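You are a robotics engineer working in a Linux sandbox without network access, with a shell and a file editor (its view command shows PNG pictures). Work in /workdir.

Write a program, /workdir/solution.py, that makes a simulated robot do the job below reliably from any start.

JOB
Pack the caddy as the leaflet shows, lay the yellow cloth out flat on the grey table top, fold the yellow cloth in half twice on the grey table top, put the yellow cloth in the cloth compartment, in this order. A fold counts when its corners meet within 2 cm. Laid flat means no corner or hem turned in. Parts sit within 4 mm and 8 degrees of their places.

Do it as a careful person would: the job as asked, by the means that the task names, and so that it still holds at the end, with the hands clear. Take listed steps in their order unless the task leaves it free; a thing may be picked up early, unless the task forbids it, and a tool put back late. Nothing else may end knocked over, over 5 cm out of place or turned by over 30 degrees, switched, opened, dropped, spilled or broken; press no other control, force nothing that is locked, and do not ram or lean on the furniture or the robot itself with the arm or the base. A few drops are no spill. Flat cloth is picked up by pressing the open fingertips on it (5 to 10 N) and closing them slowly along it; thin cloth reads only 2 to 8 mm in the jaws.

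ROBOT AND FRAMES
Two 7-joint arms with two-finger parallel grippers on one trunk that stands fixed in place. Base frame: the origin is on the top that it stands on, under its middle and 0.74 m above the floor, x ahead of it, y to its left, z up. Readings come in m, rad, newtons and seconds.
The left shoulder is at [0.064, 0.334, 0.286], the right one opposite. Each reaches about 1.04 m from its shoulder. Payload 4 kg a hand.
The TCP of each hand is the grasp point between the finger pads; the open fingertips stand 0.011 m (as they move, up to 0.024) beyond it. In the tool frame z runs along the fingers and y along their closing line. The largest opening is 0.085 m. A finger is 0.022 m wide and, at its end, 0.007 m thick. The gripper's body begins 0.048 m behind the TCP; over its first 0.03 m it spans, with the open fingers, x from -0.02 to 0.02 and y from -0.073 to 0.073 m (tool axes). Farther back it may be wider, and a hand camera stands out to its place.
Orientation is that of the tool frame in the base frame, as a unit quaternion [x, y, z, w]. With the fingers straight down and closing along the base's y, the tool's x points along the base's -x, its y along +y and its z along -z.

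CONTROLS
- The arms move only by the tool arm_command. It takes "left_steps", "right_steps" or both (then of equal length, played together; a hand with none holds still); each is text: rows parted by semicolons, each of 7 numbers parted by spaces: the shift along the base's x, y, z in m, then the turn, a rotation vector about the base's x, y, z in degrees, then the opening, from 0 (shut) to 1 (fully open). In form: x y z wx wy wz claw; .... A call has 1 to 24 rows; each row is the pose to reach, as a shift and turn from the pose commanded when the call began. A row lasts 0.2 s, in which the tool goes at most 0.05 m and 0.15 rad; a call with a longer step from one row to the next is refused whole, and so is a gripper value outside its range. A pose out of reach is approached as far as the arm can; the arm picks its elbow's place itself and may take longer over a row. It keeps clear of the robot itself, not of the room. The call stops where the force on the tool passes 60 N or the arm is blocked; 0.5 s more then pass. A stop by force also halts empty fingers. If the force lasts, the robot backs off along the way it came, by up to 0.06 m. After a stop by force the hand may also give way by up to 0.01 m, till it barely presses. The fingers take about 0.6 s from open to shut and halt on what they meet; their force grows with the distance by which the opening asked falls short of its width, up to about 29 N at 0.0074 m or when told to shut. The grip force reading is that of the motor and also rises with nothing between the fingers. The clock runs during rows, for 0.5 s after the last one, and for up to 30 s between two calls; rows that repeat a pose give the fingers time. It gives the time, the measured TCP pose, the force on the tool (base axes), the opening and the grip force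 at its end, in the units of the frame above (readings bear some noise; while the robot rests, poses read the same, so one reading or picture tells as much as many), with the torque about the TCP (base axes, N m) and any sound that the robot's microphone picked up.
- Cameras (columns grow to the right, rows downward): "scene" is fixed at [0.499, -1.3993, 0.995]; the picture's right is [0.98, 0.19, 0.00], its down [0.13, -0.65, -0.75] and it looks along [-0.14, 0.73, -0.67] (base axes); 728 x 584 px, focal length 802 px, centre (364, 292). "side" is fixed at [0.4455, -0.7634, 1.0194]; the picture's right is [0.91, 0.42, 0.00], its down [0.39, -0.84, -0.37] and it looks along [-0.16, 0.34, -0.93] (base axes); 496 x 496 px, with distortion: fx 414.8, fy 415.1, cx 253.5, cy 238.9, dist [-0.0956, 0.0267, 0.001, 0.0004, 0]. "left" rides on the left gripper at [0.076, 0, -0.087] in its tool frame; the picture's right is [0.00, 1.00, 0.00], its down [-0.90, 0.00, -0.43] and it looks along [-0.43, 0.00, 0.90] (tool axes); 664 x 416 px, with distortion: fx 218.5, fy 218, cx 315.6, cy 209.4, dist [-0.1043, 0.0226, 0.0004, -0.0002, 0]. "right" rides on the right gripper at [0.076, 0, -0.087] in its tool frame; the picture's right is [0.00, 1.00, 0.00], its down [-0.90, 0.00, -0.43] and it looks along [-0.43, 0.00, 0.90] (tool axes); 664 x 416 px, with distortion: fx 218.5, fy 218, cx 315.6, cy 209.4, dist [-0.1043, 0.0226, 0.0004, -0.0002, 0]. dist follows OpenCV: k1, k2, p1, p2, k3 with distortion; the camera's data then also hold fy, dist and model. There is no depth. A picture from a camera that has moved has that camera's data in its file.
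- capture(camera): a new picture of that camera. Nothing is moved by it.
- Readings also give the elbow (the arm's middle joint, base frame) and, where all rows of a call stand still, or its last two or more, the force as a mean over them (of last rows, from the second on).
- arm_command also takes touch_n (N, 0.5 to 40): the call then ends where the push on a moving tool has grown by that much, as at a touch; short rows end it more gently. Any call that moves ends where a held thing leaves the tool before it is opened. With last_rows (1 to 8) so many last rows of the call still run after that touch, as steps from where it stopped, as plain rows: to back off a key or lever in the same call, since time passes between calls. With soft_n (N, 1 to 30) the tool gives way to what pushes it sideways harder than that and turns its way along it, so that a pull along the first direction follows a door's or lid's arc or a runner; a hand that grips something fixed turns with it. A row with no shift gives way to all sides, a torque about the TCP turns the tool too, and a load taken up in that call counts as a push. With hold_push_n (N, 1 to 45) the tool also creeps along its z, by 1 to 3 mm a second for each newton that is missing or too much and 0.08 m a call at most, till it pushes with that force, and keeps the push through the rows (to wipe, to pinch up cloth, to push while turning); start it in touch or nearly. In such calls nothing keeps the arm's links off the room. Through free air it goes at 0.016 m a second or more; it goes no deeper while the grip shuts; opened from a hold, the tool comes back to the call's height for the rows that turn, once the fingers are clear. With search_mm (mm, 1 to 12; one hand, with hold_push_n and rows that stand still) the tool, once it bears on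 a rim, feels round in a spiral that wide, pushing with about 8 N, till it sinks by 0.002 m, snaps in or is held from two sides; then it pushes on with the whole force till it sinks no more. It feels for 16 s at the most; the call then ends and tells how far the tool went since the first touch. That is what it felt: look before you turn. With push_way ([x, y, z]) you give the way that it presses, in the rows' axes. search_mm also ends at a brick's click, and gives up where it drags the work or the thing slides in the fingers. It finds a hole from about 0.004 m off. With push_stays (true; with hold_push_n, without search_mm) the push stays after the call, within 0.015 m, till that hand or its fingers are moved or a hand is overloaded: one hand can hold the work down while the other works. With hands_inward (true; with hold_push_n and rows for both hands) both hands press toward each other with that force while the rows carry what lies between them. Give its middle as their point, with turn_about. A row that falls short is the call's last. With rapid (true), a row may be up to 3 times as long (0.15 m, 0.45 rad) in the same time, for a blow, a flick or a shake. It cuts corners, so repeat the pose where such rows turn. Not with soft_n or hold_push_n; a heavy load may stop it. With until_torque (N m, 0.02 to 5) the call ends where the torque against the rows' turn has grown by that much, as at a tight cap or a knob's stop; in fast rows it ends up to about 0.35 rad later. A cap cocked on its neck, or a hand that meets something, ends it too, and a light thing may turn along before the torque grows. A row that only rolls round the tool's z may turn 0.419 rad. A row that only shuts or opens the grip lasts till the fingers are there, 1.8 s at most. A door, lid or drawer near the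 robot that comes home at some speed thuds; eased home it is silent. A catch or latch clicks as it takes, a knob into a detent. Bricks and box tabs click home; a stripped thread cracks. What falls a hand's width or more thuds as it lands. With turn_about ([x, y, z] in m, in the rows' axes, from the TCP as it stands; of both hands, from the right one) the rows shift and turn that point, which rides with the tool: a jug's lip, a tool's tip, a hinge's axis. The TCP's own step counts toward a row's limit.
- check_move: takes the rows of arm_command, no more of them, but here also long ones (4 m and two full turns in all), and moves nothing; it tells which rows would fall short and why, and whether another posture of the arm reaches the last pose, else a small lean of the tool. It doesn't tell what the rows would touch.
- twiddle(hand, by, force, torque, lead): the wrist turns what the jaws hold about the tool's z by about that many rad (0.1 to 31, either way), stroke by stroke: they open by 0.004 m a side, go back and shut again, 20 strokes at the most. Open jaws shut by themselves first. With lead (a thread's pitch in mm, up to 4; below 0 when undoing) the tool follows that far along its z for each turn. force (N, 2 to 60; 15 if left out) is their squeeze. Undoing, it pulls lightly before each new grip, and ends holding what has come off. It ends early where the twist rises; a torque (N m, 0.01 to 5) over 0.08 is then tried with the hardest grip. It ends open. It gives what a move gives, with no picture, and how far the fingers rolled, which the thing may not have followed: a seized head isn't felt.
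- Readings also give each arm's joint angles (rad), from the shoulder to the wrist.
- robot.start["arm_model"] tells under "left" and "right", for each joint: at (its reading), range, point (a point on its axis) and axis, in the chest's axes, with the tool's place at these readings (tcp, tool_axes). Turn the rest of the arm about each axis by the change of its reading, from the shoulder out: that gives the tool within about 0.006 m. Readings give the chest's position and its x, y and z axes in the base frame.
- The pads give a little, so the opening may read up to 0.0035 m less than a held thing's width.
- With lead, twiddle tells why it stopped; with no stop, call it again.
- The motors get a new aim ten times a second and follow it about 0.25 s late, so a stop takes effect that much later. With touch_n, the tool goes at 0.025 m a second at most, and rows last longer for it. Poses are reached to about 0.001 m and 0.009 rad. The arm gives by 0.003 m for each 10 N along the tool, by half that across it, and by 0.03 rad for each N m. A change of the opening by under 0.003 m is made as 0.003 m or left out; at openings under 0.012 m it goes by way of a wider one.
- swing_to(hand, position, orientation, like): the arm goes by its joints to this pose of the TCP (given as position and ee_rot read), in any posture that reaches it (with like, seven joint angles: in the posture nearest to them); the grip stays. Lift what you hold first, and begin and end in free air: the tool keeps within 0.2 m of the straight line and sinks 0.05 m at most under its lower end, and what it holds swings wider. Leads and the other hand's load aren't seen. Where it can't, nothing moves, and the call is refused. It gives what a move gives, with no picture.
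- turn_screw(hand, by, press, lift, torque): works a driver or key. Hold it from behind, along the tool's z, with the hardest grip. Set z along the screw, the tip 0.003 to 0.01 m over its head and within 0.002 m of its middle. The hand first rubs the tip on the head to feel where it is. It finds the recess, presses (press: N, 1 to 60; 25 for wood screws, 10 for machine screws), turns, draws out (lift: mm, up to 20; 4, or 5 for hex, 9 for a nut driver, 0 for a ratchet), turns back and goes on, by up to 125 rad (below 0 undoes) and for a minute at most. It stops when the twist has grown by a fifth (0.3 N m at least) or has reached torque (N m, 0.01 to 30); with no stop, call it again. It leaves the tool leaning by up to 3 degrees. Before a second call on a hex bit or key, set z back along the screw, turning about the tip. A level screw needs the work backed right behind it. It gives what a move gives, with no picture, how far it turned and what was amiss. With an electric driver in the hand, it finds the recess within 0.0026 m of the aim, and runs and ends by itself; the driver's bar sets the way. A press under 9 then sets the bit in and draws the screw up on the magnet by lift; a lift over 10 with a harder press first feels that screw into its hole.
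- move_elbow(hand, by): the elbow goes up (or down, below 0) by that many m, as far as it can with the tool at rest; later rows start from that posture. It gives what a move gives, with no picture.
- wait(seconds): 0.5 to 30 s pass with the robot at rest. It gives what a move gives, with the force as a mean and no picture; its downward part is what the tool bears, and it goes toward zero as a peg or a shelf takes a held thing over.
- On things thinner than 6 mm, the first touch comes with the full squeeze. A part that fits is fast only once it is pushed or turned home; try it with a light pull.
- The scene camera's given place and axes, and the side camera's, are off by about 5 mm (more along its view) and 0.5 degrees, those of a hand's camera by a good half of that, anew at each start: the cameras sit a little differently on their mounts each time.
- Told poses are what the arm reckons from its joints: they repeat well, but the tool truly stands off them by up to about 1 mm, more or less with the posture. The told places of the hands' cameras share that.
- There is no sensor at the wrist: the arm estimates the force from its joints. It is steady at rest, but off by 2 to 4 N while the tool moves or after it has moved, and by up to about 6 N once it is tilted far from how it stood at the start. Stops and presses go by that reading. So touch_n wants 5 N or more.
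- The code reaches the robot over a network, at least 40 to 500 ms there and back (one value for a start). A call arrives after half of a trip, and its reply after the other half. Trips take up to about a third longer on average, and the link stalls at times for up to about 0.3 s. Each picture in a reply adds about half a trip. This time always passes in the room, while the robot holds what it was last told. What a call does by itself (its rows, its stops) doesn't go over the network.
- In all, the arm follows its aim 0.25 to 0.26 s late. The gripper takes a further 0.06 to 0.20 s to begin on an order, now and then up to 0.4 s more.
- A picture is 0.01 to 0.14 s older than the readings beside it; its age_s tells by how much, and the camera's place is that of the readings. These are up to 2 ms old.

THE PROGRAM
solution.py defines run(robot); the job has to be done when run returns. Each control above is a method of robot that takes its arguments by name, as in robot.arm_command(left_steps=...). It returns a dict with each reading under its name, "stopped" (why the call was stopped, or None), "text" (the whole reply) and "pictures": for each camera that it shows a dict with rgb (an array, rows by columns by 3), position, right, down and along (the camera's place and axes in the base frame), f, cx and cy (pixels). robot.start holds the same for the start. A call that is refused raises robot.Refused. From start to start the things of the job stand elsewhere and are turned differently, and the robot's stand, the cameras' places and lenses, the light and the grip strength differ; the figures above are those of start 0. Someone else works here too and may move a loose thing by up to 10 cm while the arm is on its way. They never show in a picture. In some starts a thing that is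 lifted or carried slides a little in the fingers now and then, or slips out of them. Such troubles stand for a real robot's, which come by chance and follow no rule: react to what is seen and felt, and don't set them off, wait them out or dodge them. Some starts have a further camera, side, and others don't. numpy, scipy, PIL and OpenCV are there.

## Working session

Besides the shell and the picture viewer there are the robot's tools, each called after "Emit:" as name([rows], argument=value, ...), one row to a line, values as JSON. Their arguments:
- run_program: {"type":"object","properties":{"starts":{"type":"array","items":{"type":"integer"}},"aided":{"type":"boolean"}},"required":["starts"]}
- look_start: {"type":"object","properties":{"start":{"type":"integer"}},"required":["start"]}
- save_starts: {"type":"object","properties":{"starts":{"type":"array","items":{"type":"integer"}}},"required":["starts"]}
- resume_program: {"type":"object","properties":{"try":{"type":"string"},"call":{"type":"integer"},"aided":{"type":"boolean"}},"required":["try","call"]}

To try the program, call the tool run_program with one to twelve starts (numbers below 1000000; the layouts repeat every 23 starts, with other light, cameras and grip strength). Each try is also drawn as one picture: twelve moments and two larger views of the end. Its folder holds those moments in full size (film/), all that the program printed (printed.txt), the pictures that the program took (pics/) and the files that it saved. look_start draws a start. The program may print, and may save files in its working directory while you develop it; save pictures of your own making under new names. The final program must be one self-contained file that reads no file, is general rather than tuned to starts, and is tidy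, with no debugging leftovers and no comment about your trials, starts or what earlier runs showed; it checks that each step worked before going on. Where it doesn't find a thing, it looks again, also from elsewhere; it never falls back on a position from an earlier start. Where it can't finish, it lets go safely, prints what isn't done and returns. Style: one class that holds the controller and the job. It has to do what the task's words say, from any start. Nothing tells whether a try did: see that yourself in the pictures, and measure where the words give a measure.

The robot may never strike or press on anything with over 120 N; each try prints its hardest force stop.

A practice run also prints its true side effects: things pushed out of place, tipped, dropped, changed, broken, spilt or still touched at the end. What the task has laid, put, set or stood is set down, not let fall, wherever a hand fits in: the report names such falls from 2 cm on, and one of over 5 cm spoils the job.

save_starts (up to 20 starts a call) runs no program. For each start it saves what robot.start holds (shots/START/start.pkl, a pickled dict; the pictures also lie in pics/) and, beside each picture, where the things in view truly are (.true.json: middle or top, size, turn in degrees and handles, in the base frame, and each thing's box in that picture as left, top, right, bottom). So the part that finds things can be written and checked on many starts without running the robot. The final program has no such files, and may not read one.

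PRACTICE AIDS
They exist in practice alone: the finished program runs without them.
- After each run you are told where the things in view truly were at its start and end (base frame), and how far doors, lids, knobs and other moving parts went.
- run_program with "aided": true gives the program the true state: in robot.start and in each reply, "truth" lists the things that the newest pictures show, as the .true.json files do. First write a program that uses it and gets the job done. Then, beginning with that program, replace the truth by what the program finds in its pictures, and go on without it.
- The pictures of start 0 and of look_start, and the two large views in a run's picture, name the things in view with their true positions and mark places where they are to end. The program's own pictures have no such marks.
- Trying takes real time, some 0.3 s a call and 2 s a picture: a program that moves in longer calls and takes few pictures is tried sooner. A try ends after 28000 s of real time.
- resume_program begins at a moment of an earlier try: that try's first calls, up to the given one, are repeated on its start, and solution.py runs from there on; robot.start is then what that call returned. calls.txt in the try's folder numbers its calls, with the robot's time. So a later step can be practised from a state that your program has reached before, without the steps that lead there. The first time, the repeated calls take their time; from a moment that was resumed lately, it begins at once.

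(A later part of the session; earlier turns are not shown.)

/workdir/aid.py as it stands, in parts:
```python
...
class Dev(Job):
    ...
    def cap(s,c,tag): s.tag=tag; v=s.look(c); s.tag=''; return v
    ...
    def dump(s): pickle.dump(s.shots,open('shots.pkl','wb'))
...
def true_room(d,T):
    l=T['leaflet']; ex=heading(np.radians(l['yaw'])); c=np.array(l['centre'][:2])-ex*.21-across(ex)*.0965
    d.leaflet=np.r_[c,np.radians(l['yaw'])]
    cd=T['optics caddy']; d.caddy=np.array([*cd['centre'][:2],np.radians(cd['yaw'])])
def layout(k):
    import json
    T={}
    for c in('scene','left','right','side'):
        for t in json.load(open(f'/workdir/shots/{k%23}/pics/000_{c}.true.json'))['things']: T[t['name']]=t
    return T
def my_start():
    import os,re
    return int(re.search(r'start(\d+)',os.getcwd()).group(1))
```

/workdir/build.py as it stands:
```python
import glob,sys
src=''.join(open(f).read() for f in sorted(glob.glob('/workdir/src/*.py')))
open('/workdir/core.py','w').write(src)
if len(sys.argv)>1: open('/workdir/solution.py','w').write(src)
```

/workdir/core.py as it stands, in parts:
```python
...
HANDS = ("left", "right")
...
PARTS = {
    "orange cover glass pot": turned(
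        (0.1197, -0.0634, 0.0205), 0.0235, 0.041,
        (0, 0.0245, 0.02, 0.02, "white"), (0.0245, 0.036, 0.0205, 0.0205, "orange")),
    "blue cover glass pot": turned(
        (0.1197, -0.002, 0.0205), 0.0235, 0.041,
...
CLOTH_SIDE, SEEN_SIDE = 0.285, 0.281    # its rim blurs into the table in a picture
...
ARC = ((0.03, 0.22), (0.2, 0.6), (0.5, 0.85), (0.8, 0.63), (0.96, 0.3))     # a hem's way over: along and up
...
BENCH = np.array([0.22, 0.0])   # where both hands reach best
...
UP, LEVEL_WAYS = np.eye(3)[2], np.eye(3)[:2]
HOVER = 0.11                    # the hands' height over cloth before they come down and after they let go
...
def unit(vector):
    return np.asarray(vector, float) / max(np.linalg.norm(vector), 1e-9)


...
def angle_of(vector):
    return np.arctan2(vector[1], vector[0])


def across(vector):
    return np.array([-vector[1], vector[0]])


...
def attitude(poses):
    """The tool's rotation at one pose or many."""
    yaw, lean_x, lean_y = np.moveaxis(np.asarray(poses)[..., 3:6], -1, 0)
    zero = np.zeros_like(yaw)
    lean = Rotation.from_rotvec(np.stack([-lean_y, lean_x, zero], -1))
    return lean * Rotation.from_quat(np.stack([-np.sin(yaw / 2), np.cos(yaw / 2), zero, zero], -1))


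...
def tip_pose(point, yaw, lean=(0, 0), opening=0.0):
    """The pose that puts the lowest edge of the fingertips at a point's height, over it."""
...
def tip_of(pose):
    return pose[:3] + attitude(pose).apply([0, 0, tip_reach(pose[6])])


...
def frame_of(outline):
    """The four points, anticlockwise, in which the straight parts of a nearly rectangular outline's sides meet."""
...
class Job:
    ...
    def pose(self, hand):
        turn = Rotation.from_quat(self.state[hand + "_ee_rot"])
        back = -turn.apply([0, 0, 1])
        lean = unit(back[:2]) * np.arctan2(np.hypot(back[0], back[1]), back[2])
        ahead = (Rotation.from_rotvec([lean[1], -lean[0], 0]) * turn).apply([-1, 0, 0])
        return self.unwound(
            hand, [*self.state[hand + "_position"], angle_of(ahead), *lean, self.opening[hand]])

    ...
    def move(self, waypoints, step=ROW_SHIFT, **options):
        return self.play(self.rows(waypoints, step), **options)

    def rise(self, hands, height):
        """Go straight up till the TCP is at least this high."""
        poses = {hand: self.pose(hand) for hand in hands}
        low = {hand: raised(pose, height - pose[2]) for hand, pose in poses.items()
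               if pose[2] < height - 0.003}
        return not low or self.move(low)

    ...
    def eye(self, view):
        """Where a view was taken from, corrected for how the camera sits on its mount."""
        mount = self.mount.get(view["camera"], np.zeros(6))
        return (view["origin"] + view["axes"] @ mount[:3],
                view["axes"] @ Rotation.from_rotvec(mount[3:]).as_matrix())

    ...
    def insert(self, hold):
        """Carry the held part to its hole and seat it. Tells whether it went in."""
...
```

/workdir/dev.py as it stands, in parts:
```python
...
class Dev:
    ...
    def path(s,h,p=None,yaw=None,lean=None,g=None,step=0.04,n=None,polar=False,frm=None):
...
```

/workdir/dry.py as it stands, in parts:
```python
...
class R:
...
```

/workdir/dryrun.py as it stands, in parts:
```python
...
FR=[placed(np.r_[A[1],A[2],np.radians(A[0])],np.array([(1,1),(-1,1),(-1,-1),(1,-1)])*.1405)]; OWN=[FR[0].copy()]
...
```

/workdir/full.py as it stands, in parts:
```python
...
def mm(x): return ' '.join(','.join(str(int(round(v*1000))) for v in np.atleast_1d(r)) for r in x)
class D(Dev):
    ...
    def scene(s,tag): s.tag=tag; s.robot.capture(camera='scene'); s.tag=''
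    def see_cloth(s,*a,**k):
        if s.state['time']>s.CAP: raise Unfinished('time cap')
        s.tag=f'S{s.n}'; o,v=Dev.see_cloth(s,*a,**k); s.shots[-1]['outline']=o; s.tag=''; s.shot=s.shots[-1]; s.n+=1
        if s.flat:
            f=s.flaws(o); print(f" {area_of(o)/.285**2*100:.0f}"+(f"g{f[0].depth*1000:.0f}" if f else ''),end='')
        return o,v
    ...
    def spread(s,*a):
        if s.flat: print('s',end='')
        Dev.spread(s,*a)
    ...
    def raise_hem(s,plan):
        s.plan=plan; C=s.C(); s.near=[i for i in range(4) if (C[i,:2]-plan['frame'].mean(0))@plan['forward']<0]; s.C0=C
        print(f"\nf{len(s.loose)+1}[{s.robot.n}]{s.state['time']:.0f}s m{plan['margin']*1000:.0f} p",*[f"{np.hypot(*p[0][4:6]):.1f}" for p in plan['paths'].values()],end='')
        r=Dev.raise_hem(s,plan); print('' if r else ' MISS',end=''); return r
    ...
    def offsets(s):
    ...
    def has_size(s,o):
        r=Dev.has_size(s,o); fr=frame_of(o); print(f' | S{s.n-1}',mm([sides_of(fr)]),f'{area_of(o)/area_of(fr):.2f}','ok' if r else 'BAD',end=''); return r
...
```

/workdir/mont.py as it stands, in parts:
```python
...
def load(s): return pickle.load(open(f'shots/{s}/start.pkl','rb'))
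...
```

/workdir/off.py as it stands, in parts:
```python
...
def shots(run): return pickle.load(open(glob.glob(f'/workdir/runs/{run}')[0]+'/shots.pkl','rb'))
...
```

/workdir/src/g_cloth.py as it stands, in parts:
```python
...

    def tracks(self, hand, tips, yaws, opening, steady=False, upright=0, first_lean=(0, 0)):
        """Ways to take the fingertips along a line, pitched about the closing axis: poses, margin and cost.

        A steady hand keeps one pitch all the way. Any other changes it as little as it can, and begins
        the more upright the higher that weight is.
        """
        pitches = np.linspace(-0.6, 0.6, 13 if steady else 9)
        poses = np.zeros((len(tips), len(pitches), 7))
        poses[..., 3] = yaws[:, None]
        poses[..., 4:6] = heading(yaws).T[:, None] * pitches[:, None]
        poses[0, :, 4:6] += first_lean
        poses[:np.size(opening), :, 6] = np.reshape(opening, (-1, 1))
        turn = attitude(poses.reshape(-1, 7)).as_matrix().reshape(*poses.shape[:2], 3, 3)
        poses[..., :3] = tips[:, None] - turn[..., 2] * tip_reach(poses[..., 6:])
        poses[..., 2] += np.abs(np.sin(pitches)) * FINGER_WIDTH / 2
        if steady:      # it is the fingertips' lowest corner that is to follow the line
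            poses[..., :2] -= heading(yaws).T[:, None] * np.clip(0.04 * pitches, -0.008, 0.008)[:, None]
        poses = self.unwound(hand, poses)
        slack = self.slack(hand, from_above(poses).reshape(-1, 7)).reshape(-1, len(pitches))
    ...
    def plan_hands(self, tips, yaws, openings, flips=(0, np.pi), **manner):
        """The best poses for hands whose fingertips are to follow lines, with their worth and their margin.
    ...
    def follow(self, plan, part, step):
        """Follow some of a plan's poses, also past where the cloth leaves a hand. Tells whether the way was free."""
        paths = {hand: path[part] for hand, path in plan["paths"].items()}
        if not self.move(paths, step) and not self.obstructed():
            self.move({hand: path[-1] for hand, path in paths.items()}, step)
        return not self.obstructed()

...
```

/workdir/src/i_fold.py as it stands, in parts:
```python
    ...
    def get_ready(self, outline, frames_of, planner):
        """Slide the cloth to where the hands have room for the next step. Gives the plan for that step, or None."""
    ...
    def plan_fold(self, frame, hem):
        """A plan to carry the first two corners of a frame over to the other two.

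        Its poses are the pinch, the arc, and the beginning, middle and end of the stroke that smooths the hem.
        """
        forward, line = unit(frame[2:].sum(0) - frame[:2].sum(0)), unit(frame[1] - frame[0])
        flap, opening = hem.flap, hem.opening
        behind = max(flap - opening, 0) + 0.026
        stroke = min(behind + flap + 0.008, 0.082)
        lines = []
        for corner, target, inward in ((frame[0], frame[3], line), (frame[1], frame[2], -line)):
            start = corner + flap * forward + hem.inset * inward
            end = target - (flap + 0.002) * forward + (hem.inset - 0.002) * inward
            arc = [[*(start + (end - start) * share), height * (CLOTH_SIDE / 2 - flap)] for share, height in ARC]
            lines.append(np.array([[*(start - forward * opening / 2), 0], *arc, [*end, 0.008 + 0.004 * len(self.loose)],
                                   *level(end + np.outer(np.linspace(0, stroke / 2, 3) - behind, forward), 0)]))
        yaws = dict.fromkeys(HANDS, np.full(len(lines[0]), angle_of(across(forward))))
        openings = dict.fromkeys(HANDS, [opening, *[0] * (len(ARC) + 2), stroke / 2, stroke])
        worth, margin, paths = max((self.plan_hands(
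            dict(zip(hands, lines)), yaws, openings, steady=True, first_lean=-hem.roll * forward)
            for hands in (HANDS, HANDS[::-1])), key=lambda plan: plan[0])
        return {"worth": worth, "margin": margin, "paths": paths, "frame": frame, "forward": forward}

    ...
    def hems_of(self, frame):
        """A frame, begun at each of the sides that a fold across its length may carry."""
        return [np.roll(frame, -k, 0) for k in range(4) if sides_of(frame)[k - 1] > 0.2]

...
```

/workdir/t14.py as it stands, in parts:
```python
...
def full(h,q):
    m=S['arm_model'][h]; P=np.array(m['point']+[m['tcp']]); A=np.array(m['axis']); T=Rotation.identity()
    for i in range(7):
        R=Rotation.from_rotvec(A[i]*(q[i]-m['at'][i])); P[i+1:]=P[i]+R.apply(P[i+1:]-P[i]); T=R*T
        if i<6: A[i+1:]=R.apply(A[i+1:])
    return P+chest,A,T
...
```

```bash
cd /workdir && cat src/e_room.py; cat dryrun.py | head -120; ls *.py | tr '\n' ' '
```

```text
    # ---- Leaflet and caddy ----

    def find_leaflet(self, views, near=None):
        """Place the leaflet by the lower and left edges of its face. Tells whether it was seen."""
        along = np.linspace(0.01, 0.4, 14)
        slope = np.linspace(0.01, 0.16, 10)

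        def rim(inset):
            spots = np.r_[np.c_[along, np.full(14, inset)], np.c_[np.full(10, inset), slope]]
            rise = np.maximum(spots[:, 1], 0)
            return np.c_[spots[:, 0], spots[:, 1] - rise * (1 - np.sin(LEAFLET_LEAN)),
                         rise * np.cos(LEAFLET_LEAN)]

        spots = np.r_[rim(0.007), rim(-0.007)]
        signs = np.repeat((1, -1), len(spots) // 2) / len(spots)

        def score(frames):
            axes = heading(frames[:, 2]).T[:, None]
            flat = frames[:, None, :2] + spots[:, :1] * axes + spots[:, 1:2] * axes[..., ::-1] * (-1, 1)
            points = np.dstack([flat, np.broadcast_to(spots[:, 2], flat.shape[:2])])
            return sum(self.sample(view, self.evidence(view, "paper"), points) @ signs for view in views)

        if near is None:
            shifts = np.array(list(itertools.product(np.arange(-0.5, 0.2, 0.008), np.arange(0.06, 0.36, 0.008))))
            corners = placed(np.array([*self.caddy[:2], WALL[0] - np.pi / 2]), shifts)
            frames = [level(corners, WALL[0] - np.pi / 2 + turn) for turn in np.arange(-0.3, 0.31, 0.04)]
            near = np.concatenate(frames)[np.concatenate([score(group) for group in frames]).argmax()]
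        frame, value = climb(lambda trial: score(trial[None])[0], near, (0.004, 0.004, 0.02), 2)
        if value > 0.3:
            self.leaflet = frame
        return value > 0.3

    def room_distance(self, points):
        """How far points are from the leaning leaflet and from the wall behind it."""
        edge = heading(self.leaflet[2])
        offset, height = points[..., :2] - self.leaflet[:2], points[..., 2]
        along, back = offset @ edge, offset @ across(edge)
        beyond = np.stack([
            np.maximum(-along, along - LEAFLET_SIZE[0]),
            np.maximum(height * np.sin(LEAFLET_LEAN) - back * np.cos(LEAFLET_LEAN),
                       back - LEAFLET_SIZE[1]),
            height - LEAFLET_SIZE[2]], -1)
        return np.minimum(from_box(beyond) - 0.005, WALL[1] - points[..., :2] @ heading(WALL[0]))

    def in_caddy(self, points):
        """Points on the table in the caddy's own axes."""
        axis = heading(self.caddy[2])
        return (points - self.caddy[:2]) @ np.c_[axis, across(axis)]

    def seat(self, name, frame=None):
        """Where a part's foot is once it is packed."""
        return level(placed(self.caddy if frame is None else frame, PARTS[name].hole[:2]), CADDY_FLOOR)

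    def parts_over_caddy(self, held, frame=None):
        return [*held, *((name, self.seat(name, frame), UP) for name in self.packed)]

    def match_caddy(self, view, held, middle, reach, yaws, cell):
        """The caddy's frame that best fits the blue and the foam in a picture, and the share that fits."""
        half = int(0.21 / cell)
        span = np.arange(-half - int(reach / cell), half + int(reach / cell) + 1) * cell
        grid = np.dstack(np.meshgrid(span, span, indexing="ij"))
        shown = 1 - self.covered(view, self.parts_over_caddy(held))
        *maps, visible = (self.sample(view, image * shown, level(grid + middle, FOAM_TOP)) for image in (
            self.evidence(view, "blue"), self.evidence(view, "foam"), view["free"]))
        window = grid[len(span) // 2 - half:len(span) // 2 + half + 1,
                      len(span) // 2 - half:len(span) // 2 + half + 1]
        best = (-np.inf, None)
        for yaw in yaws:
            local = window @ np.c_[heading(yaw), across(heading(yaw))]
            beyond = (np.abs(local) - CADDY_SIZE[:2] / 2).max(-1)
            foam = (beyond < -0.004) & (local[..., 0] > FOAM_FROM)
            holes = np.any([np.linalg.norm(local - part.hole[:2], axis=-1) < part.hole[2]
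                            for part in PARTS.values()], 0)
            ring = (beyond > 0) & (beyond < 0.02)
            patterns = [1.0 * ((beyond < 0) & ~foam) - ring - (foam & ~holes),
                        1.0 * (foam & ~holes) - 0.5 * (foam & holes)]
            weight = np.abs(patterns).sum(0)
            blue, grey, seen = (cv2.matchTemplate(image, pattern.astype(np.float32), cv2.TM_CCORR)
                                for image, pattern in zip((*maps, visible), (*patterns, weight)))
            fit = (blue + grey) / (seen + 0.1 * weight.sum())
            if fit.max() > best[0]:
                shift = (np.array(np.unravel_index(fit.argmax(), fit.shape)) - len(fit) // 2) * cell
                best = fit.max(), np.array([*(middle + shift), yaw])
        return best[1], best[0]

    def find_caddy(self, view, held=()):
        """The caddy's frame to a few mm, or None: first where it stood, then all over the picture."""
        frame, share = self.caddy, 0
        if frame is not None:
            frame, share = self.match_caddy(view, held, frame[:2], 0.012, frame[2] + np.arange(-2, 3) * 0.02, 0.002)
        if share < 0.55:
            middle = self.cast(view, view["centre"], 0)[0] if self.caddy is None else self.caddy[:2]
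            rough, _ = self.match_caddy(view, held, middle, 0.3, np.radians(np.arange(0, 360, 5)), 0.006)
            frame, share = self.match_caddy(view, held, rough[:2], 0.012, rough[2] + np.arange(-3, 4) * 0.02, 0.002)
        return frame if share > 0.4 else None

    def hole_rims(self, view, frame, reach, hidden):
        """Pixels on the rims of the empty holes, with each one's hole."""
        image = cv2.GaussianBlur(np.log(view["rgb"].astype(np.float32) + 12), (0, 0), 0.7)
        offsets = np.arange(-reach, reach, 0.0002)
        found = []
        for name, part in PARTS.items():
            if name in self.packed:
                continue
            rays = circle(36)[:, None] * (part.hole[2] + offsets)[:, None]
            points = level(placed(frame, part.hole[:2] + rays), FOAM_TOP)
            slopes = np.linalg.norm(
                ndimage.gaussian_filter1d(self.sample(view, image, points), 2, 1, order=1), axis=2)
            seen = self.sample(view, view["free"] * (1 - hidden), points).min(1) > 0.99
            for ray, slope in zip(points[seen], slopes[seen]):
                before, here, after = slope[:-2], slope[1:-1], slope[2:]
                peaks = np.flatnonzero((here > before) & (here >= after) & (here > 0.45 * slope.max()))
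                if len(peaks):
                    k = peaks[-1]
                    share = 0.5 * (before[k] - after[k]) / (before[k] - 2 * here[k] + after[k])
                    found.append([*self.project(view, ray[k + 1] + share * (ray[1] - ray[0])), *part.hole])
        return np.reshape(found, (-1, 5))

    def rim_errors(self, view, frame, rims):
        spots = self.cast(view, rims[:, :2], FOAM_TOP)
        return np.linalg.norm(spots - placed(frame, rims[:, 2:4]), axis=1) - rims[:, 4]

    def gauge_caddy(self, view, held=(), tolerance=0.0006):
        """The caddy's frame from the rims of its empty holes, and those rims; None if they don't show."""
        frame = rough = self.find_caddy(view, held)
        if frame is None:
            return None, None
        hidden = self.covered(view, self.parts_over_caddy(held, frame))
        for reach in (0.004, 0.0014 + tolerance):
            rims = self.hole_rims(view, frame, reach, hidden)
            if len(rims) < 14:
                return None, None
            frame = optimize.least_squares(
                lambda trial: np.r_[self.rim_errors(view, trial, rims), (trial - rough) * (0.05, 0.05, 0.02)],
                frame, loss="soft_l1", f_scale=tolerance / 2, x_scale=(1, 1, 10)).x
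        sharp = np.abs(self.rim_errors(view, frame, rims)) < tolerance
        return (frame, rims[sharp]) if sharp.mean() > 0.6 else (None, None)

    def calibrate(self, views):
        """Find how the right camera sits on its mount from views of the holes from several sides."""
        def errors(values):
            self.mount["right"] = values[3:]
            return np.concatenate([self.rim_errors(view, values[:3], rims) for view, rims in sightings]
                                  + [values[3:] * np.repeat((0.7, 0.45), 3)])

        for tolerance in (0.004, 0.0012, 0.0006):
            sightings = [(view, self.gauge_caddy(view, tolerance=tolerance)[1]) for view in views]
            sightings = [(view, rims) for view, rims in sightings if rims is not None]
            if len(sightings) < 3:
                return False
            values = optimize.least_squares(errors, np.r_[self.caddy, self.mount["right"]], x_scale="jac").x
            self.caddy, spread = values[:3], np.median(np.abs(errors(values)))
        return spread < 0.0004
"""dry run of solution.py: kinematic robot, synthetic cloth frame. usage: dryrun.py start [yaw x y]"""
import os,sys,copy
from ca import *
import dry,aid,solution
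from aid import true_room
st=int(sys.argv[1]); A=list(map(float,sys.argv[2:]))+[0,.22,0][len(sys.argv)-2:]
S0=shots('041_start1')[6]
FR=[placed(np.r_[A[1],A[2],np.radians(A[0])],np.array([(1,1),(-1,1),(-1,-1),(1,-1)])*.1405)]; OWN=[FR[0].copy()]
def truth(): return [dict(name='yellow cloth',own_corners=level(OWN[0],.05).tolist(),lies_open=1)]
class Rob(dry.R):
    start=Fake(st).start
    def capture(s,camera): return {'pictures':{camera:S0['pic']},'truth':truth()}
    def arm_command(s,**k):
        r=dry.R.arm_command(s,**k); r.pop('truth',None); return r
rob=Rob(None)
def survey(d): true_room(d,layout(st)); d.packed=list(PARTS); d.cloth=np.array([[.15,-.18]]); d.rise(HANDS,.36); d.go_home()
def see(d,*a,**k):
    d.rise(HANDS,HOVER); d.go_home(); v=d.look(); d.cloth=evenly(FR[0],.002); return d.cloth,v
J=core.Job; _s,_t,_l=J.slide,J.turn_over,J.let_go
def slide(d,fr,sh,*a):
    c=d.cloth; _s(d,fr,sh,*a)
    if c is d.cloth: return print(' NOSLIDE',end='')
    m=FR[0].mean(0); FR[0]=moved(FR[0],sh); OWN[0]=placed(np.r_[m,0]+sh,OWN[0]-m)
def turn_over(d,plan):
    r=_t(d,plan); f=plan['forward']; m=FR[0].mean(0)
    for X,k in((FR,1),(OWN,2)): X[0]=X[0]-k*np.outer(np.minimum((X[0]-m)@f,0),f)
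    return r
def let_go(d,hands,opening=.03,slides=None):
    _l(d,hands,opening,slides)
    if list(hands)==['right']: FR[0]=placed(d.caddy,BAY_MIDDLE+.017+np.array([(1,1),(-1,1),(-1,-1),(1,-1)])*.071); OWN[0]=np.tile(FR[0][np.argmax(FR[0]@np.sum(d.loose,0))],(4,1))
J.slide,J.turn_over,J.let_go=slide,turn_over,let_go; J.left_lying=lambda d,h,s:[d.look(x) for x in h] and 0
if os.environ.get('SHEAR'): FR[0][:2]+=(.014,0); FR[0][1]+=(0,-.01); OWN[0]=FR[0].copy()
_p=J.pull_taut
def pull_taut(d,o,p):
    r=_p(d,o,p)
    if len(p)>1 or p and not r: FR[0]=square_near(FR[0]); OWN[0]=FR[0].copy()
    return r
J.pull_taut=pull_taut
def air(d,*a,**k): raise core.Unfinished('AIR')
J.air=air
if os.environ.get('HOOK'): exec(open(os.environ['HOOK']).read())
_i=aid.Dev.__init__
def init(d,r): _i(d,r); rob.j=d
aid.Dev.__init__=init
J.survey=survey; J.see_cloth=see; J.pack=lambda *a,**k:True
os.makedirs(f'/tmp/dry_start{st}',exist_ok=True); os.chdir(f'/tmp/dry_start{st}'); solution.run(rob)
aid.py build.py ca.py core.py crop.py dev.py dry.py dryrun.py fake.py fk.py full.py fv.py hv.py lab.py lab2.py m1.py mont.py off.py pick.py pk.py pv.py show.py solution.py sv.py t1.py t10.py t11.py t12.py t13.py t14.py t15.py t16.py t17.py t18.py t19.py t2.py t20.py t21.py t22.py t23.py t24.py t25.py t26.py t27.py t28.py t3.py t30.py t31.py t32.py t33.py t4.py t5.py t6.py t7.py t8.py t9.py top.py 
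```

```bash
cd /workdir && grep -a -n '^\[\(8[6-9]\|9[0-4]\)\]' runs/063_start47/log.txt | cut -c1-220; sed -n 88,96p runs/063_start47/calls.txt | cut -c1-150; for s in 43 41 45 48 49; do n=$(grep -a -o 'f1\[[0-9]*\]' runs/063_start$s/printed.txt | head -1 | tr -dc '0-9' | cut -c2-); echo "== $s $n"; grep -a "^\[$((n-1))\]\|^\[$n\]" runs/063_start$s/log.txt | cut -c1-160; done; ls -la --time-style=full-iso runs/05[5-9]_start1/calls.txt runs/06[01]_start1/calls.txt; for r in 056 057 058 059 060; do tail -1 runs/${r}_start1/calls.txt | cut -c1-80; head -1 runs/${r}_start1/log.txt | cut -c1-60; ls -la --time-style=full-iso runs/${r}_start1 | awk '{print $7,$9}' | sort | sed -n '2p;$p'; done; cat pv.py t24.py
```

```text
122:[86]  t=214 rt=3 l n=4 p=[0.2402, -0.0011, 0.0143] F=[-1.1, -0.9, -0.8] w=0.0852 g=0.1 q=[1.1, 0.7, 0.0, 2.1, -0.1, 0.4, -0.8] ev=0.20 
123:[87]  t=215 rt=2 l n=2 p=[0.2404, -0.0013, 0.0118] F=[-1.5, 0.3, 4.3] w=0.0852 g=0.3 q=[1.1, 0.7, 0.0, 2.1, -0.1, 0.4, -0.8] ev=0.20 
124:[88]  t=216 rt=5 l n=4 p=[0.2594, 0.0168, 0.0109] F=[-2.3, -2.3, 6.3] w=0.0864 g=1.9 q=[1.0, 0.7, 0.0, 2.1, -0.1, 0.3, -0.8] ev=0.22 
125:[89]  t=218 rt=3 l n=3 p=[0.2594, 0.0191, 0.1076] F=[-0.8, -0.5, -1.1] w=0.0852 g=0.1 q=[1.1, 0.4, 0.1, 2.1, -0.1, 0.6, -0.8] ev=0.23 
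126:[90]  t=221 rt=3 l n=12 p=[0.2997, 0.1664, 0.3599] F=[0.4, -0.7, -0.6] w=0.0852 g=0.2 q=[0.6, -0.1, 0.0, 1.7, 0.0, 1.4, 0.8] ev=0.28 
127:[91]  t=224 rt=3 r n=13 p=[0.208, 0.0121, 0.3395] F=[2.0, -2.0, 0.3] w=0.0852 g=0.0 q=[1.0, 0.2, -0.2, 1.6, 0.0, 1.4, -2.0] ev=-0.12 
128:[92] cap 12 right S6 ([[0.094, -0.092, 0.007], [0.141, 0.176, 0.001], [0.422, 0.13, 0.001], [0.36, -0.146, 0.001]], 0.96)
129:[93]  t=228 rt=5 l n=16 p=[0.358, -0.1222, 0.1101] F=[-0.4, 0.5, -0.4] w=0.03 g=0.2 q=[0.8, 0.8, -0.3, 1.4, 0.2, 1.0, 2.2] ev=0.27 
130:[93]  t=228 rt=5 r n=16 p=[0.1134, -0.0776, 0.1104] F=[1.5, -0.9, 2.0] w=0.03 g=0.2 q=[1.1, 0.3, -0.3, 2.4, 0.1, 0.5, -1.7] ev=-0.09 
131:[94]  t=230 rt=2 l n=4 p=[0.3584, -0.1202, 0.0273] F=[-0.4, -0.4, -0.5] w=0.03 g=0.1 q=[0.8, 0.9, -0.3, 1.5, 0.3, 0.8, 2.1] ev=0.27 
132:[94]  t=230 rt=2 r n=4 p=[0.1134, -0.0764, 0.0272] F=[2.0, -0.6, 1.9] w=0.03 g=0.0 q=[1.3, 0.5, -0.1, 2.5, 0.3, 0.1, -1.8] ev=-0.00 
88 216.4 s arm_command
89 217.6 s arm_command
90 220.7 s arm_command
91 224.0 s arm_command
92 224.2 s capture
93 228.3 s arm_command
94 229.8 s arm_command
95 230.9 s arm_command
96 233.1 s arm_command
== 43 116
[115]  t=264 rt=3 r n=13 p=[0.2081, 0.0117, 0.3397] F=[0.2, -0.2, -0.5] w=0.0853 g=0.1 q=[0.8, 0.2, -0.5, 1.6, 0.1, 1.4, -2.0] ev=-0.12 
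[116] cap 14 right S8 ([[0.128, 0.165, 0.001], [0.402, 0.147, 0.007], [0.39, -0.128, 0.001], [0.105, -0.106, 0.003]], 0.95)
== 41 113
[112] swing t=278 rt=2 r n=1 p=[0.2273, -0.0508, 0.3401] F=[-1.1, -0.9, 1.2] w=0.0851 g=0.0 q=[1.0, 0.0, -0.1, 1.7, -0.0, 1.4, -0.2] ev=-0.17 
[113] cap 12 right S5 ([[0.36, -0.187, 0.008], [0.082, -0.143, 0.005], [0.107, 0.105, 0.006], [0.383, 0.095, 0.001]], 0.92)
== 45 139
[138]  t=320 rt=4 r n=15 p=[0.2088, -0.0316, 0.3396] F=[-0.7, -0.7, -0.2] w=0.0853 g=0.0 q=[0.7, 0.1, -0.4, 1.7, 0.0, 1.4, -0.4] ev=-0.16 
[139] cap 15 right S8 ([[0.084, -0.164, 0.004], [0.07, 0.108, 0.001], [0.352, 0.124, 0.003], [0.346, -0.156, 0.001]], 0.93)
== 48 139
[138]  t=347 rt=4 r n=15 p=[0.2153, -0.0568, 0.3399] F=[1.8, 1.4, -0.4] w=0.0853 g=0.0 q=[0.8, 0.0, -0.2, 1.7, 0.0, 1.4, -0.3] ev=-0.19 
[139] cap 15 right S9 ([[0.358, -0.201, 0.001], [0.381, 0.082, 0.003], [0.097, 0.107, 0.001], [0.078, -0.175, 0.001]], 0.99)
== 49 145
[144] swing t=380 rt=3 r n=1 p=[0.2571, -0.0268, 0.3997] F=[0.4, -0.6, -0.9] w=0.0853 g=0.0 q=[0.9, 0.1, -0.1, 1.4, 0.0, 1.6, -0.2] ev=-0.14 
[145] cap 15 right S9 ([[0.119, -0.162, 0.001], [0.39, -0.169, 0.002], [0.404, 0.113, 0.003], [0.125, 0.117, 0.001]], 0.96)
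-rw-r--r-- 1 agent agent 2907 1970-01-01 00:00:00.000000000 +0000 runs/055_start1/calls.txt
-rw-r--r-- 1 agent agent 3816 1970-01-01 00:00:00.000000000 +0000 runs/056_start1/calls.txt
-rw-r--r-- 1 agent agent 3816 1970-01-01 00:00:00.000000000 +0000 runs/057_start1/calls.txt
-rw-r--r-- 1 agent agent 3024 1970-01-01 00:00:00.000000000 +0000 runs/058_start1/calls.txt
-rw-r--r-- 1 agent agent 2905 1970-01-01 00:00:00.000000000 +0000 runs/059_start1/calls.txt
-rw-r--r-- 1 agent agent 2836 1970-01-01 00:00:00.000000000 +0000 runs/060_start1/calls.txt
-rw-r--r-- 1 agent agent 2929 1970-01-01 00:00:00.000000000 +0000 runs/061_start1/calls.txt
175 281.5 s capture
[1]  t=241 rt=1 l n=3 p=[0.2994, 0.1658, 0.3599] F=[1.5, 0.4
00:00:00.000000000 calls.txt
22:42:29.586229075 ..
175 286.1 s capture
[1]  t=241 rt=2 l n=3 p=[0.2994, 0.1658, 0.3599] F=[1.5, 0.4
00:00:00.000000000 calls.txt
22:42:29.586229075 ..
140 262.2 s capture
[1]  t=106 rt=1 l n=4 p=[0.2999, 0.166, 0.3596] F=[3.2, 1.2,
00:00:00.000000000 calls.txt
22:42:29.586229075 ..
135 235.0 s capture
[1]  t=106 rt=2 l n=4 p=[0.2993, 0.166, 0.3593] F=[3.9, 0.5,
00:00:00.000000000 calls.txt
22:42:29.586229075 ..
132 233.6 s capture
[1]  t=106 rt=2 l n=4 p=[0.2993, 0.166, 0.3593] F=[3.9, 0.5,
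00:00:00.000000000 calls.txt
22:42:29.586229075 ..
"""pv.py run[,run] tagregex cam(s) size cols [span]: crops round the cloth"""
import sys,re,pickle,glob,cv2,numpy as np
runs=sys.argv[1].split(','); rx=sys.argv[2]; cams=sys.argv[3].split(','); size=int(sys.argv[4]); cols=int(sys.argv[5]); span=float(sys.argv[6]) if len(sys.argv)>6 else .2
T=[]
for r in runs:
  for dd in sorted(glob.glob('runs/'+r.replace('/','_start')+('' if '/' in r else '_*'))):
    for s in pickle.load(open(dd+'/shots.pkl','rb')):
        if s['cam'] not in cams or not re.fullmatch(rx,s['tag']): continue
        p=s['pic']; c=[t for t in s['truth'] or [] if t['name']=='yellow cloth']
        if not c: continue
        P=np.array(c[0]['centre'])-p['position']; z=P@p['along']; u=p['cx']+p['f']*(P@p['right'])/z; v=p['cy']+p['f']*(P@p['down'])/z
        h=min(p['f']*span/z,210); M=np.array([[2*h/size,0,u-h],[0,2*h/size,v-h]])
        im=cv2.warpAffine(np.ascontiguousarray(p['rgb']),M,(size,size),flags=cv2.INTER_CUBIC|cv2.WARP_INVERSE_MAP)
        cv2.putText(im,dd[5:].replace('_start','/')+' '+s['tag'],(3,12),0,.42,(255,0,0),1); T.append(im)
while len(T)%cols: T.append(T[0]*0)
cv2.imwrite('v/a.png',np.vstack([np.hstack(T[i:i+cols]) for i in range(0,len(T),cols)])[...,::-1])
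import pickle,sys,cv2,numpy as np
T=[]
for a in sys.argv[2:]:
    r,ix=a.split(':'); S=pickle.load(open('runs/'+r.replace('/','_start')+'/shots.pkl','rb'))
    for i in ix.split(','):
        im=np.ascontiguousarray(S[int(i)]['pic']['rgb']); im=cv2.resize(im,(440,276),interpolation=cv2.INTER_AREA); cv2.putText(im,f'{r}:{i}',(3,12),0,.45,(255,0,0),1); T.append(im)
c=int(sys.argv[1])
while len(T)%c: T.append(T[0]*0)
cv2.imwrite('v/a.png',np.vstack([np.hstack(T[i:i+c]) for i in range(0,len(T),c)])[...,::-1])
```

```bash
cd /workdir && cp -r src src_bak_063 && python3 - <<'E'
import re
p='src/g_cloth.py'; t=open(p).read()
t=t.replace("upright=0, first_lean=(0, 0)):","upright=0, leans=(0, 0)):").replace("poses[0, :, 4:6] += first_lean","poses[..., 4:6] += np.reshape(leans, (-1, 1, 2))")
open(p,'w').write(t)
p='src/i_fold.py'; t=open(p).read()
t=t.replace("first_lean=-hem.roll * forward)","leans=np.outer(np.eye(len(lines[0]))[0], -hem.roll * forward))")
open(p,'w').write(t)
E
python3 build.py
cat > lab3.py <<'E'
"""fold experiments from a resumed flat state"""
from full import *
import os,types
def g(C): return np.linalg.norm(C[:,None,:2]-C[:,:2],axis=2).max()*1000
class M(D):
    TWICE=False; CAP=1e9; PICS=False; K=0
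    def setup(s,base,st):
        T=layout(st); true_room(s,T)
        if not os.path.exists(f'/workdir/runs/{base}/shots.pkl'): s.cloth=BENCH[None]; return
        S=pickle.load(open(f'/workdir/runs/{base}/shots.pkl','rb'))
        s.mount['right']=[x['mount'] for x in S if x['cam']=='right'][-1]
        s.parts={n:(np.r_[T[n]['centre'][:2],0],UP) for n in PARTS}; s.cloth=BENCH[None]
    def peek(s,tag='p'):
        if s.PICS:
            for h in HANDS: s.cap(h,tag)
        s.scene(tag); return s.C()
    def rel(s,tag):
        """own corners along/outward from the first positions of the far corners"""
        C=s.peek(tag); f=s.plan['forward']; far=[i for i in range(4) if i not in s.near]; R=[]
        for i in s.near:
            j=min(far,key=lambda j:abs((s.C0[i]-s.C0[j])[:2]@across(f))); out=across(f)*np.sign((s.C0[j]-s.C0.mean(0))[:2]@across(f))
            e=(C[i]-C[j])[:2]; R.append((e@f,e@out,C[i,2]))
        d=(C-s.C0)[far,:2]@f
        print(f' {tag}:',mm(R) if len(s.loose)==1 else s.offsets(),'far',mm([d]),end=';')
    def plan_fold(s,frame,v):
        forward,line=unit(frame[2:].sum(0)-frame[:2].sum(0)),unit(frame[1]-frame[0]); lines=[]
        for corner,target,inward in((frame[0],frame[3],line),(frame[1],frame[2],-line)):
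            start=corner+v.flap*forward+v.inset*inward; end=target-(v.flap+v.short)*forward+(v.inset-v.wide)*inward
            arc=[[*(start+(end-start)*a),h*(CLOTH_SIDE/2-v.flap)] for a,h in v.arc]
            lines.append(np.array([[*(start-forward*v.opening/2),0],*arc,[*end,v.z+.004*len(s.loose)]]))
        n=len(lines[0]); leans=np.outer(np.r_[-v.roll,np.array([max(a-.2,0)/.76 for a,h in v.arc]).clip(0,1)*v.tilt,v.tilt],forward)
        yaws=dict.fromkeys(HANDS,np.full(n,angle_of(across(forward)))); op=dict.fromkeys(HANDS,[v.opening,*[0]*(n-1)])
        worth,margin,paths=max((s.plan_hands(dict(zip(h,lines)),yaws,op,steady=True,leans=leans) for h in(HANDS,HANDS[::-1])),key=lambda p:p[0])
        return dict(worth=worth,margin=margin,paths=paths,frame=frame,forward=forward)
    def one(s,o,v):
        if len(s.loose)==0 and v.k is not None:
            plan=sorted((s.plan_fold(fr,v) for fr in s.hems_of(frame_of(o))),key=lambda p:-p['worth'])[v.k]
        else: plan=s.get_ready(o,s.hems_of,lambda fr:s.plan_fold(fr,v))
        if plan is None or plan['margin']<-.003: print('noplan',plan and plan['margin']); return None
        if not s.raise_hem(plan): return None
        f=plan['forward']; P=plan['paths']; s.loose.append(f)
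        s.follow(plan,slice(3,None),v.step); s.rel('held')
        print(' tip',mm([[(tip_of(s.pose(h))[:2]-plan['frame'][2:].mean(0))@f for h in HANDS]]),end='')
        s.release(v,f); s.rise(HANDS,HOVER); s.rel('free')
        s.cloth=(plan['frame'].mean(0)+f*CLOTH_SIDE/4)[None]
        if v.wipe:
            behind=.026; stroke=min(behind+v.flap+.008,.082)
            s.spread({h:tip_pose(np.r_[tip_of(p[-1])[:2]-behind*f,0],p[-1][3],p[-1][4:6]-v.tilt*f) for h,p in P.items()},f,stroke); s.rel('wiped')
        o,_=s.see_cloth(); s.has_size(o); return o
    def release(s,v,f):
        paths={}
        for h in HANDS:
            p=s.pose(h); R=attitude(p); y=R.apply([0,1,0]); y*=np.sign(y[:2]@f); z=R.apply([0,0,1])
            op=[p+np.r_[v.keep*y*gap/2,0,0,0,gap] for gap in(v.gap/2,v.gap,v.gap)]
            way=-z*v.out+np.r_[f*v.fwd,0]
            paths[h]=op+[op[-1]+np.r_[way*k,0,0,0,0] for k in(.25,.5,.75,1)]
        s.move(paths)
def V(**k):
    d=dict(flap=.035,opening=.045,inset=.013,roll=.03,short=.002,wide=.002,arc=ARC,z=.008,tilt=0,k=0,step=.02,keep=1,gap=.024,out=.05,fwd=0,wipe=0); d.update(k); return types.SimpleNamespace(**d)
def go(robot,base,vs,**k):
    d=M(robot); vars(d).update(k)
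    try:
        d.setup(base,my_start()); o,_=d.see_cloth()
        for v in vs:
            if o is not None: o=d.one(o,v) if not callable(v) else v(d,o)
    except Exception: traceback.print_exc()
    print(f" end {d.state['time']:.0f}s"); d.dump()
E
cat > solution.py <<'E'
import sys; sys.path.insert(0,'/workdir')
from lab3 import *
def run(robot): go(robot,'063_start47',[V(wipe=1)],PICS=True)
E
cat > hook3.py <<'E'
import lab3
def _rel(s,v,f,_r=lab3.M.release):
    _r(s,v,f); m=FR[0].mean(0)
    for X,k in((FR,1),(OWN,2)): X[0]=X[0]-k*np.outer(np.minimum((X[0]-m)@f,0),f)
lab3.M.release=_rel
E
HOOK=/workdir/hook3.py python3 dryrun.py 47 -10 .25 .02
```

```text
f1[3]0s m12 p 0.1 0.0 w20,20 lying 0.00 z 50,50 held: -281,0,50 -281,0,50 far 0,0; tip -37,-37 free: 0,0,50 0,0,50 far 0,0; wiped: 0,0,50 0,0,50 far 0,0; | S1 281,141,281,140 1.00 ok end 0s
```

Emit:
resume_program(try="063_start47", call=91, aided=true)

```text
start 47: the program ran to its end; ended at 272 s after 35 calls; force stops 0; side effects: none; picture: runs/064_start47/film.png
truly, at the start (base frame, m): optics caddy middle [0.478, -0.413, 0.014], turned -44.0 degrees; air blower middle [0.458, -0.642, 0.049], turned -95.0 degrees; lens cleaner bottle middle [0.391, -0.681, 0.044], turned -72.0 degrees; swab tube middle [0.394, -0.546, 0.04], turned 126.0 degrees; lens brush middle [0.202, -0.426, 0.037], turned -111.0 degrees; magnifying loupe middle [0.222, -0.365, 0.022], turned 23.0 degrees; blue cover glass pot middle [0.315, -0.522, 0.018], turned 127.0 degrees; orange cover glass pot middle [0.558, -0.744, 0.018], turned -14.0 degrees; yellow cloth middle [0.204, -0.168, 0.019], its own corners [[0.109, -0.147, 0.001], [0.204, -0.171, 0.001], [0.333, -0.166, 0.001], [0.2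, -0.229, 0.001]], 21% lying open; grey table top top [0.354, -0.212, 0.0], turned -45.0 degrees; cloth compartment top [0.433, -0.37, 0.006], turned -44.0 degrees; leaflet middle [0.634, -0.201, 0.133], turned -47.0 degrees
truly, at the end (base frame, m): optics caddy middle [0.478, -0.413, 0.014], turned -44.0 degrees; air blower middle [0.458, -0.642, 0.049], turned -95.0 degrees; lens cleaner bottle middle [0.391, -0.681, 0.044], turned -72.0 degrees; swab tube middle [0.394, -0.546, 0.04], turned 126.0 degrees; lens brush middle [0.202, -0.426, 0.037], turned -111.0 degrees; magnifying loupe middle [0.222, -0.365, 0.022], turned 23.0 degrees; blue cover glass pot middle [0.315, -0.522, 0.018], turned 127.0 degrees; orange cover glass pot middle [0.558, -0.744, 0.018], turned -14.0 degrees; yellow cloth middle [0.243, -0.052, 0.003], its own corners [[0.093, -0.1, 0.005], [0.099, -0.088, 0.017], [0.369, -0.139, 0.01], [0.367, -0.14, 0.001]], 51% lying open; grey table top top [0.354, -0.212, 0.0], turned -45.0 degrees; cloth compartment top [0.433, -0.37, 0.006], turned -44.0 degrees

f1[3]227s m9 p 0.1 0.0 w20,20 lying 0.04 z 65,64 held: -38,-12,9 -33,0,8 far 5,-5; tip -37,-36 free: -28,-11,17 -13,0,19 far 7,-5; wiped: -13,-4,17 -1,2,10 far 8,-7; | S1 279,140,293,141 1.00 ok end 271s
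```

```bash
cd /workdir && cat > t34.py <<'E'
"""t34.py run/start [size]: per stage: both hand cams (cropped) and a zoom of the scene camera"""
import pickle,sys,cv2,numpy as np
rows=[]
for r in sys.argv[1].split(','):
  S=pickle.load(open('runs/'+r.replace('/','_start')+'/shots.pkl','rb'))
  tags=sys.argv[2].split(',')
  for i,s in enumerate(S):
    if s['cam']!='scene' or s['tag'] not in tags: continue
    row=[]
    for x in S[i-2:i]:
        if x['tag']==s['tag'] and x['cam']!='scene': row.append(cv2.resize(np.ascontiguousarray(x['pic']['rgb'][20:380,60:580]),(433,300),interpolation=cv2.INTER_AREA))
    p=s['pic']; c=[t for t in s['truth'] if t['name']=='yellow cloth'][0]; P=np.array(c['centre'])-p['position']; z=P@p['along']; u=p['cx']+p['f']*(P@p['right'])/z; v=p['cy']+p['f']*(P@p['down'])/z
    k=.42; im=cv2.warpAffine(np.ascontiguousarray(p['rgb']),np.array([[k,0,u-k*216],[0,k,v-k*150]]),(433,300),flags=cv2.INTER_CUBIC|cv2.WARP_INVERSE_MAP)
    cv2.putText(im,r+' '+s['tag'],(3,12),0,.45,(255,0,0),1); row.append(im); rows.append(np.hstack(row))
cv2.imwrite('v/a.png',np.vstack(rows)[...,::-1])
E
python3 t34.py 064/47 held,free,wiped
```

```text
(no output)
```

View /workdir/v/a.png

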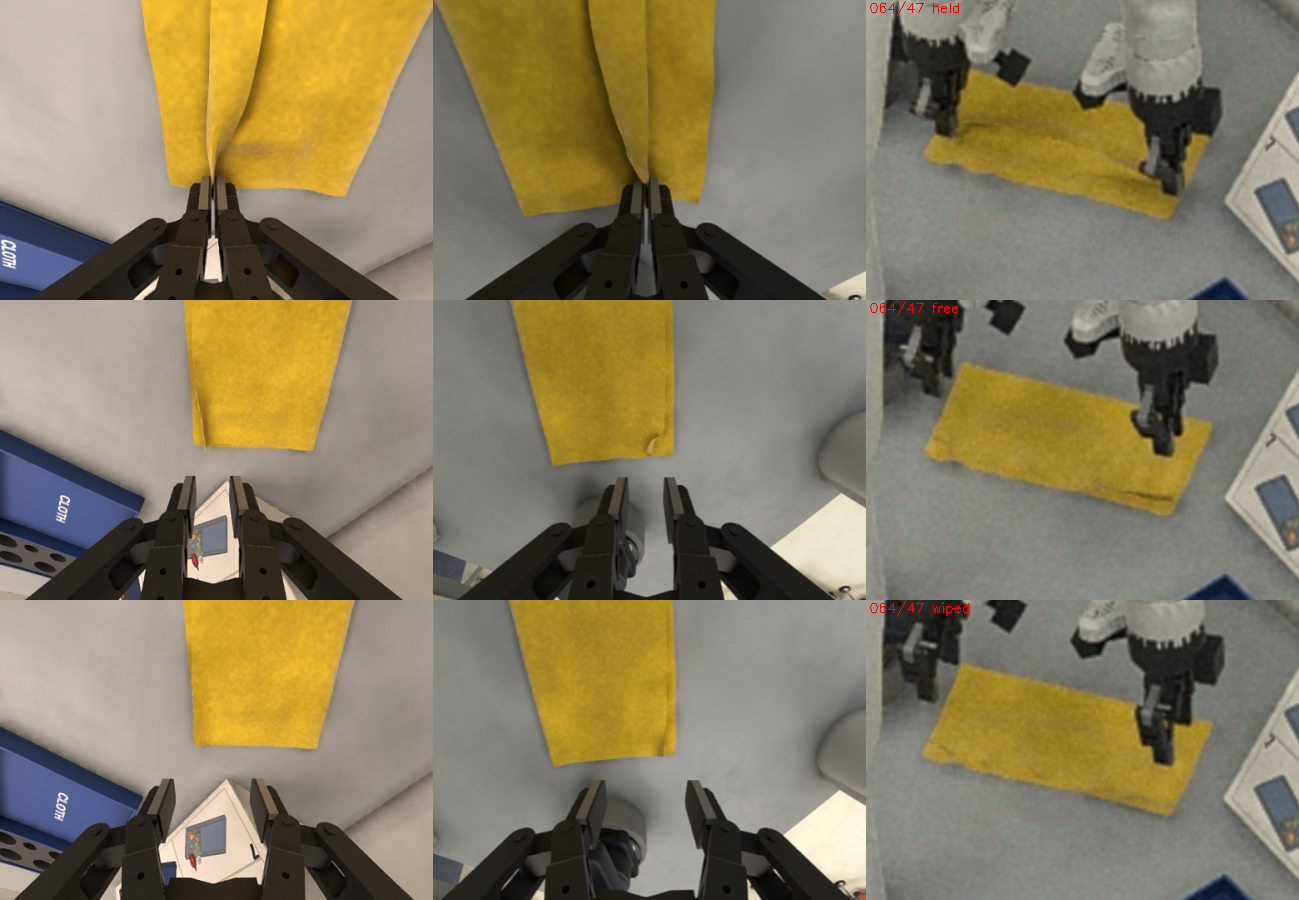

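```bash
cd /workdir && sed -n 1,140p src_bak_045/i_fold.py | grep -n -A62 'def plan_fold' | cut -c1-170; grep -n "FOLD\|ARC" src_bak_045/a_head.py; cat runs/045_*/printed.txt | grep -a 'f1' | cut -c1-200 | head -20
```

```text
4:    def plan_fold(self, outline, opening, inset, longer):
5-        """A plan to lift the cloth by the line across the middle of its long sides and to lay it down doubled.
6-
7-        The forward half ends underneath and goes round the outside of the bend, so it is made longer.
8-        A corner that curls is best put there.
9-        """
10-        frame = frame_of(outline)
11-        gaps = np.array([np.linalg.norm(nearest(outline, point) - point) for point in frame])
12-        plans = []
13-        for turn in range(4):
14-            (a, b, c, d), curls = np.roll(frame, turn, 0), np.roll(gaps, turn)
15-            length, width = np.linalg.norm(b + c - a - d) / 2, np.linalg.norm(c + d - a - b) / 2
16-            if length < 0.2:
17-                continue
18-            forward, line = unit(b + c - a - d), unit(c + d - a - b)
19-            grips = [Grip(end / 2 + sign * inset * line - longer * forward, across(line), opening, np.zeros(2))
20-                     for end, sign in ((a + b, 1), (c + d, -1))]
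21-            shape = np.array([(side * width / 4, back, 0.05 if abs(side) == 2 else 0.01)
22-                              for side in range(-2, 3) for back in (-0.02, 0.05, 0.12)])
23-            plan = self.plan_lay(grips, frame.mean(0), forward, shape, (length - opening) / 2, self.FOLD_DRAGS, width < 0.2)
24-            if plan:
25-                plans.append((plan["worth"] + max(curls[1:3]) - max(curls[[0, 3]]), plan))
26-        return max(plans, key=lambda item: item[0], default=(0, None))[1]
27-
28-    def fold(self, outline, size, *settings):
29-        """Fold the cloth in half. Gives its new outline if that has the size wanted, else None."""
30-        plan = self.plan_fold(outline, *settings)
31-        if plan is None or not self.lift(plan):
32-            return None
33-        self.lay(plan)
34-        self.crease = plan["forward"]
35-        outline, _ = self.see_cloth()
36-        return outline
37-
38-    def stow(self, outline):
39-        """Carry the folded cloth to its compartment."""
40-        frame = frame_of(outline)
41-        sides = [unit(side) for side in frame + np.roll(frame, 1, 0) - 2 * frame.mean(0)]
42-        crease = max(sides, key=lambda side: side @ self.crease)
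43-        offset = self.STOW_OFFSET * crease
44-        opening = self.STOW_OPENING
45-        closing = across(crease) if self.STOW_ALONG else crease
46-        bay = placed(self.caddy, BAY_MIDDLE)
47-        plans = []
48-        for quarter in range(4):
49-            turned = (self.caddy[2] - angle_of(crease) + quarter * np.pi / 2 + np.pi) % (2 * np.pi) - np.pi
50-            start, end = frame.mean(0) + offset, placed(np.r_[bay, turned], offset)
51-            back = placed(np.r_[0, 0, turned], offset) * self.STOW_BACK
52-            keys = [(start, 0, 0), (start, 0, 0.04), (start - offset, 0, 0.12), (start - offset, 0, 0.24)]
53-            keys += [(start - offset + (end - back - start + offset) * share, turned * share, 0.24) for share in np.linspace(0, 1, 9)[1:]]
54-            keys += [(end - back, turned, 0.12), (end - back * 0.4, turned, 0.045), (end, turned, CADDY_FLOOR + 0.008)]
55-            tips = np.array([[*spot, height] for spot, _, height in keys])
56-            yaws = angle_of(across(closing)) + np.array([key[1] for key in keys])
57-            plans.append(self.plan_hands({"right": tips}, {"right": yaws}, {"right": opening}))
58-        _, margin, paths = max(plans, key=lambda plan: plan[0])
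59-        plan = {"paths": paths}
60-        self.stow_margin = margin
61-        if not self.pinch({"right": paths["right"][0]}, {"right": np.zeros(2)}):
62-            return self.let_go(["right"])
63-        self.follow(plan, slice(1, -3), 0.025)
64-        self.follow(plan, slice(-3, None), 0.02)
65-        self.cloth = bay[None]
66-        self.let_go(["right"], opening, {"right": np.zeros(2)})
f1 [216] [[9, -143, 7], [3, -135, 2], [-6, 145, 2], [-5, 134, 1]] 0.5 [141. 285. 142. 291.]|6:26
f1 [355] [[10, -144, 2], [3, -135, 10], [-8, 144, 2], [-5, 135, 1]] 0.49 [135. 282. 147. 288.]|17:26
f1 [446] [[-18, 143, 1], [13, 114, 1], [15, -121, 14], [-9, -137, 1]] 0.49 [143. 287. 144. 286.]|22:27
f1 [264] [[-10, -147, 6], [-9, -136, 1], [13, 147, 1], [6, 136, 4]] 0.5 [143. 301. 146. 278.]|9:32
f1 [311] [[-9, 141, 8], [8, -137, 8], [8, -143, 1], [-7, 139, 3]] 0.5 [143. 287. 143. 284.]|14:27
f1 [280] [[-17, 152, 4], [-19, -133, 1], [11, -126, 1], [25, 107, 3]] 0.5 [146. 284. 145. 284.]|11:25
f1 [269] [[-3, -142, 1], [3, 138, 1], [5, 140, 9], [-5, -135, 1]] 0.5 [143. 288. 144. 284.]|9:26
f1 [298] [[-8, -131, 3], [23, 119, 3], [-8, 146, 4], [-7, -134, 5]] 0.5 [141. 288. 147. 280.]|12:25
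f1 [299] [[-3, 137, 1], [-1, 130, 5], [-19, -151, 1], [23, -117, 2]] 0.5 [141. 291. 146. 284.]|13:30
f1 [331] [[0, 144, 1], [7, 139, 1], [-1, -141, 2], [-6, -142, 3]] 0.48 [285. 142. 281. 136.]|8:25
f1 [365] [[-16, 147, 2], [-6, -130, 1], [2, -138, 1], [19, 121, 2]] 0.51 [143. 289. 147. 291.]|16:27
```

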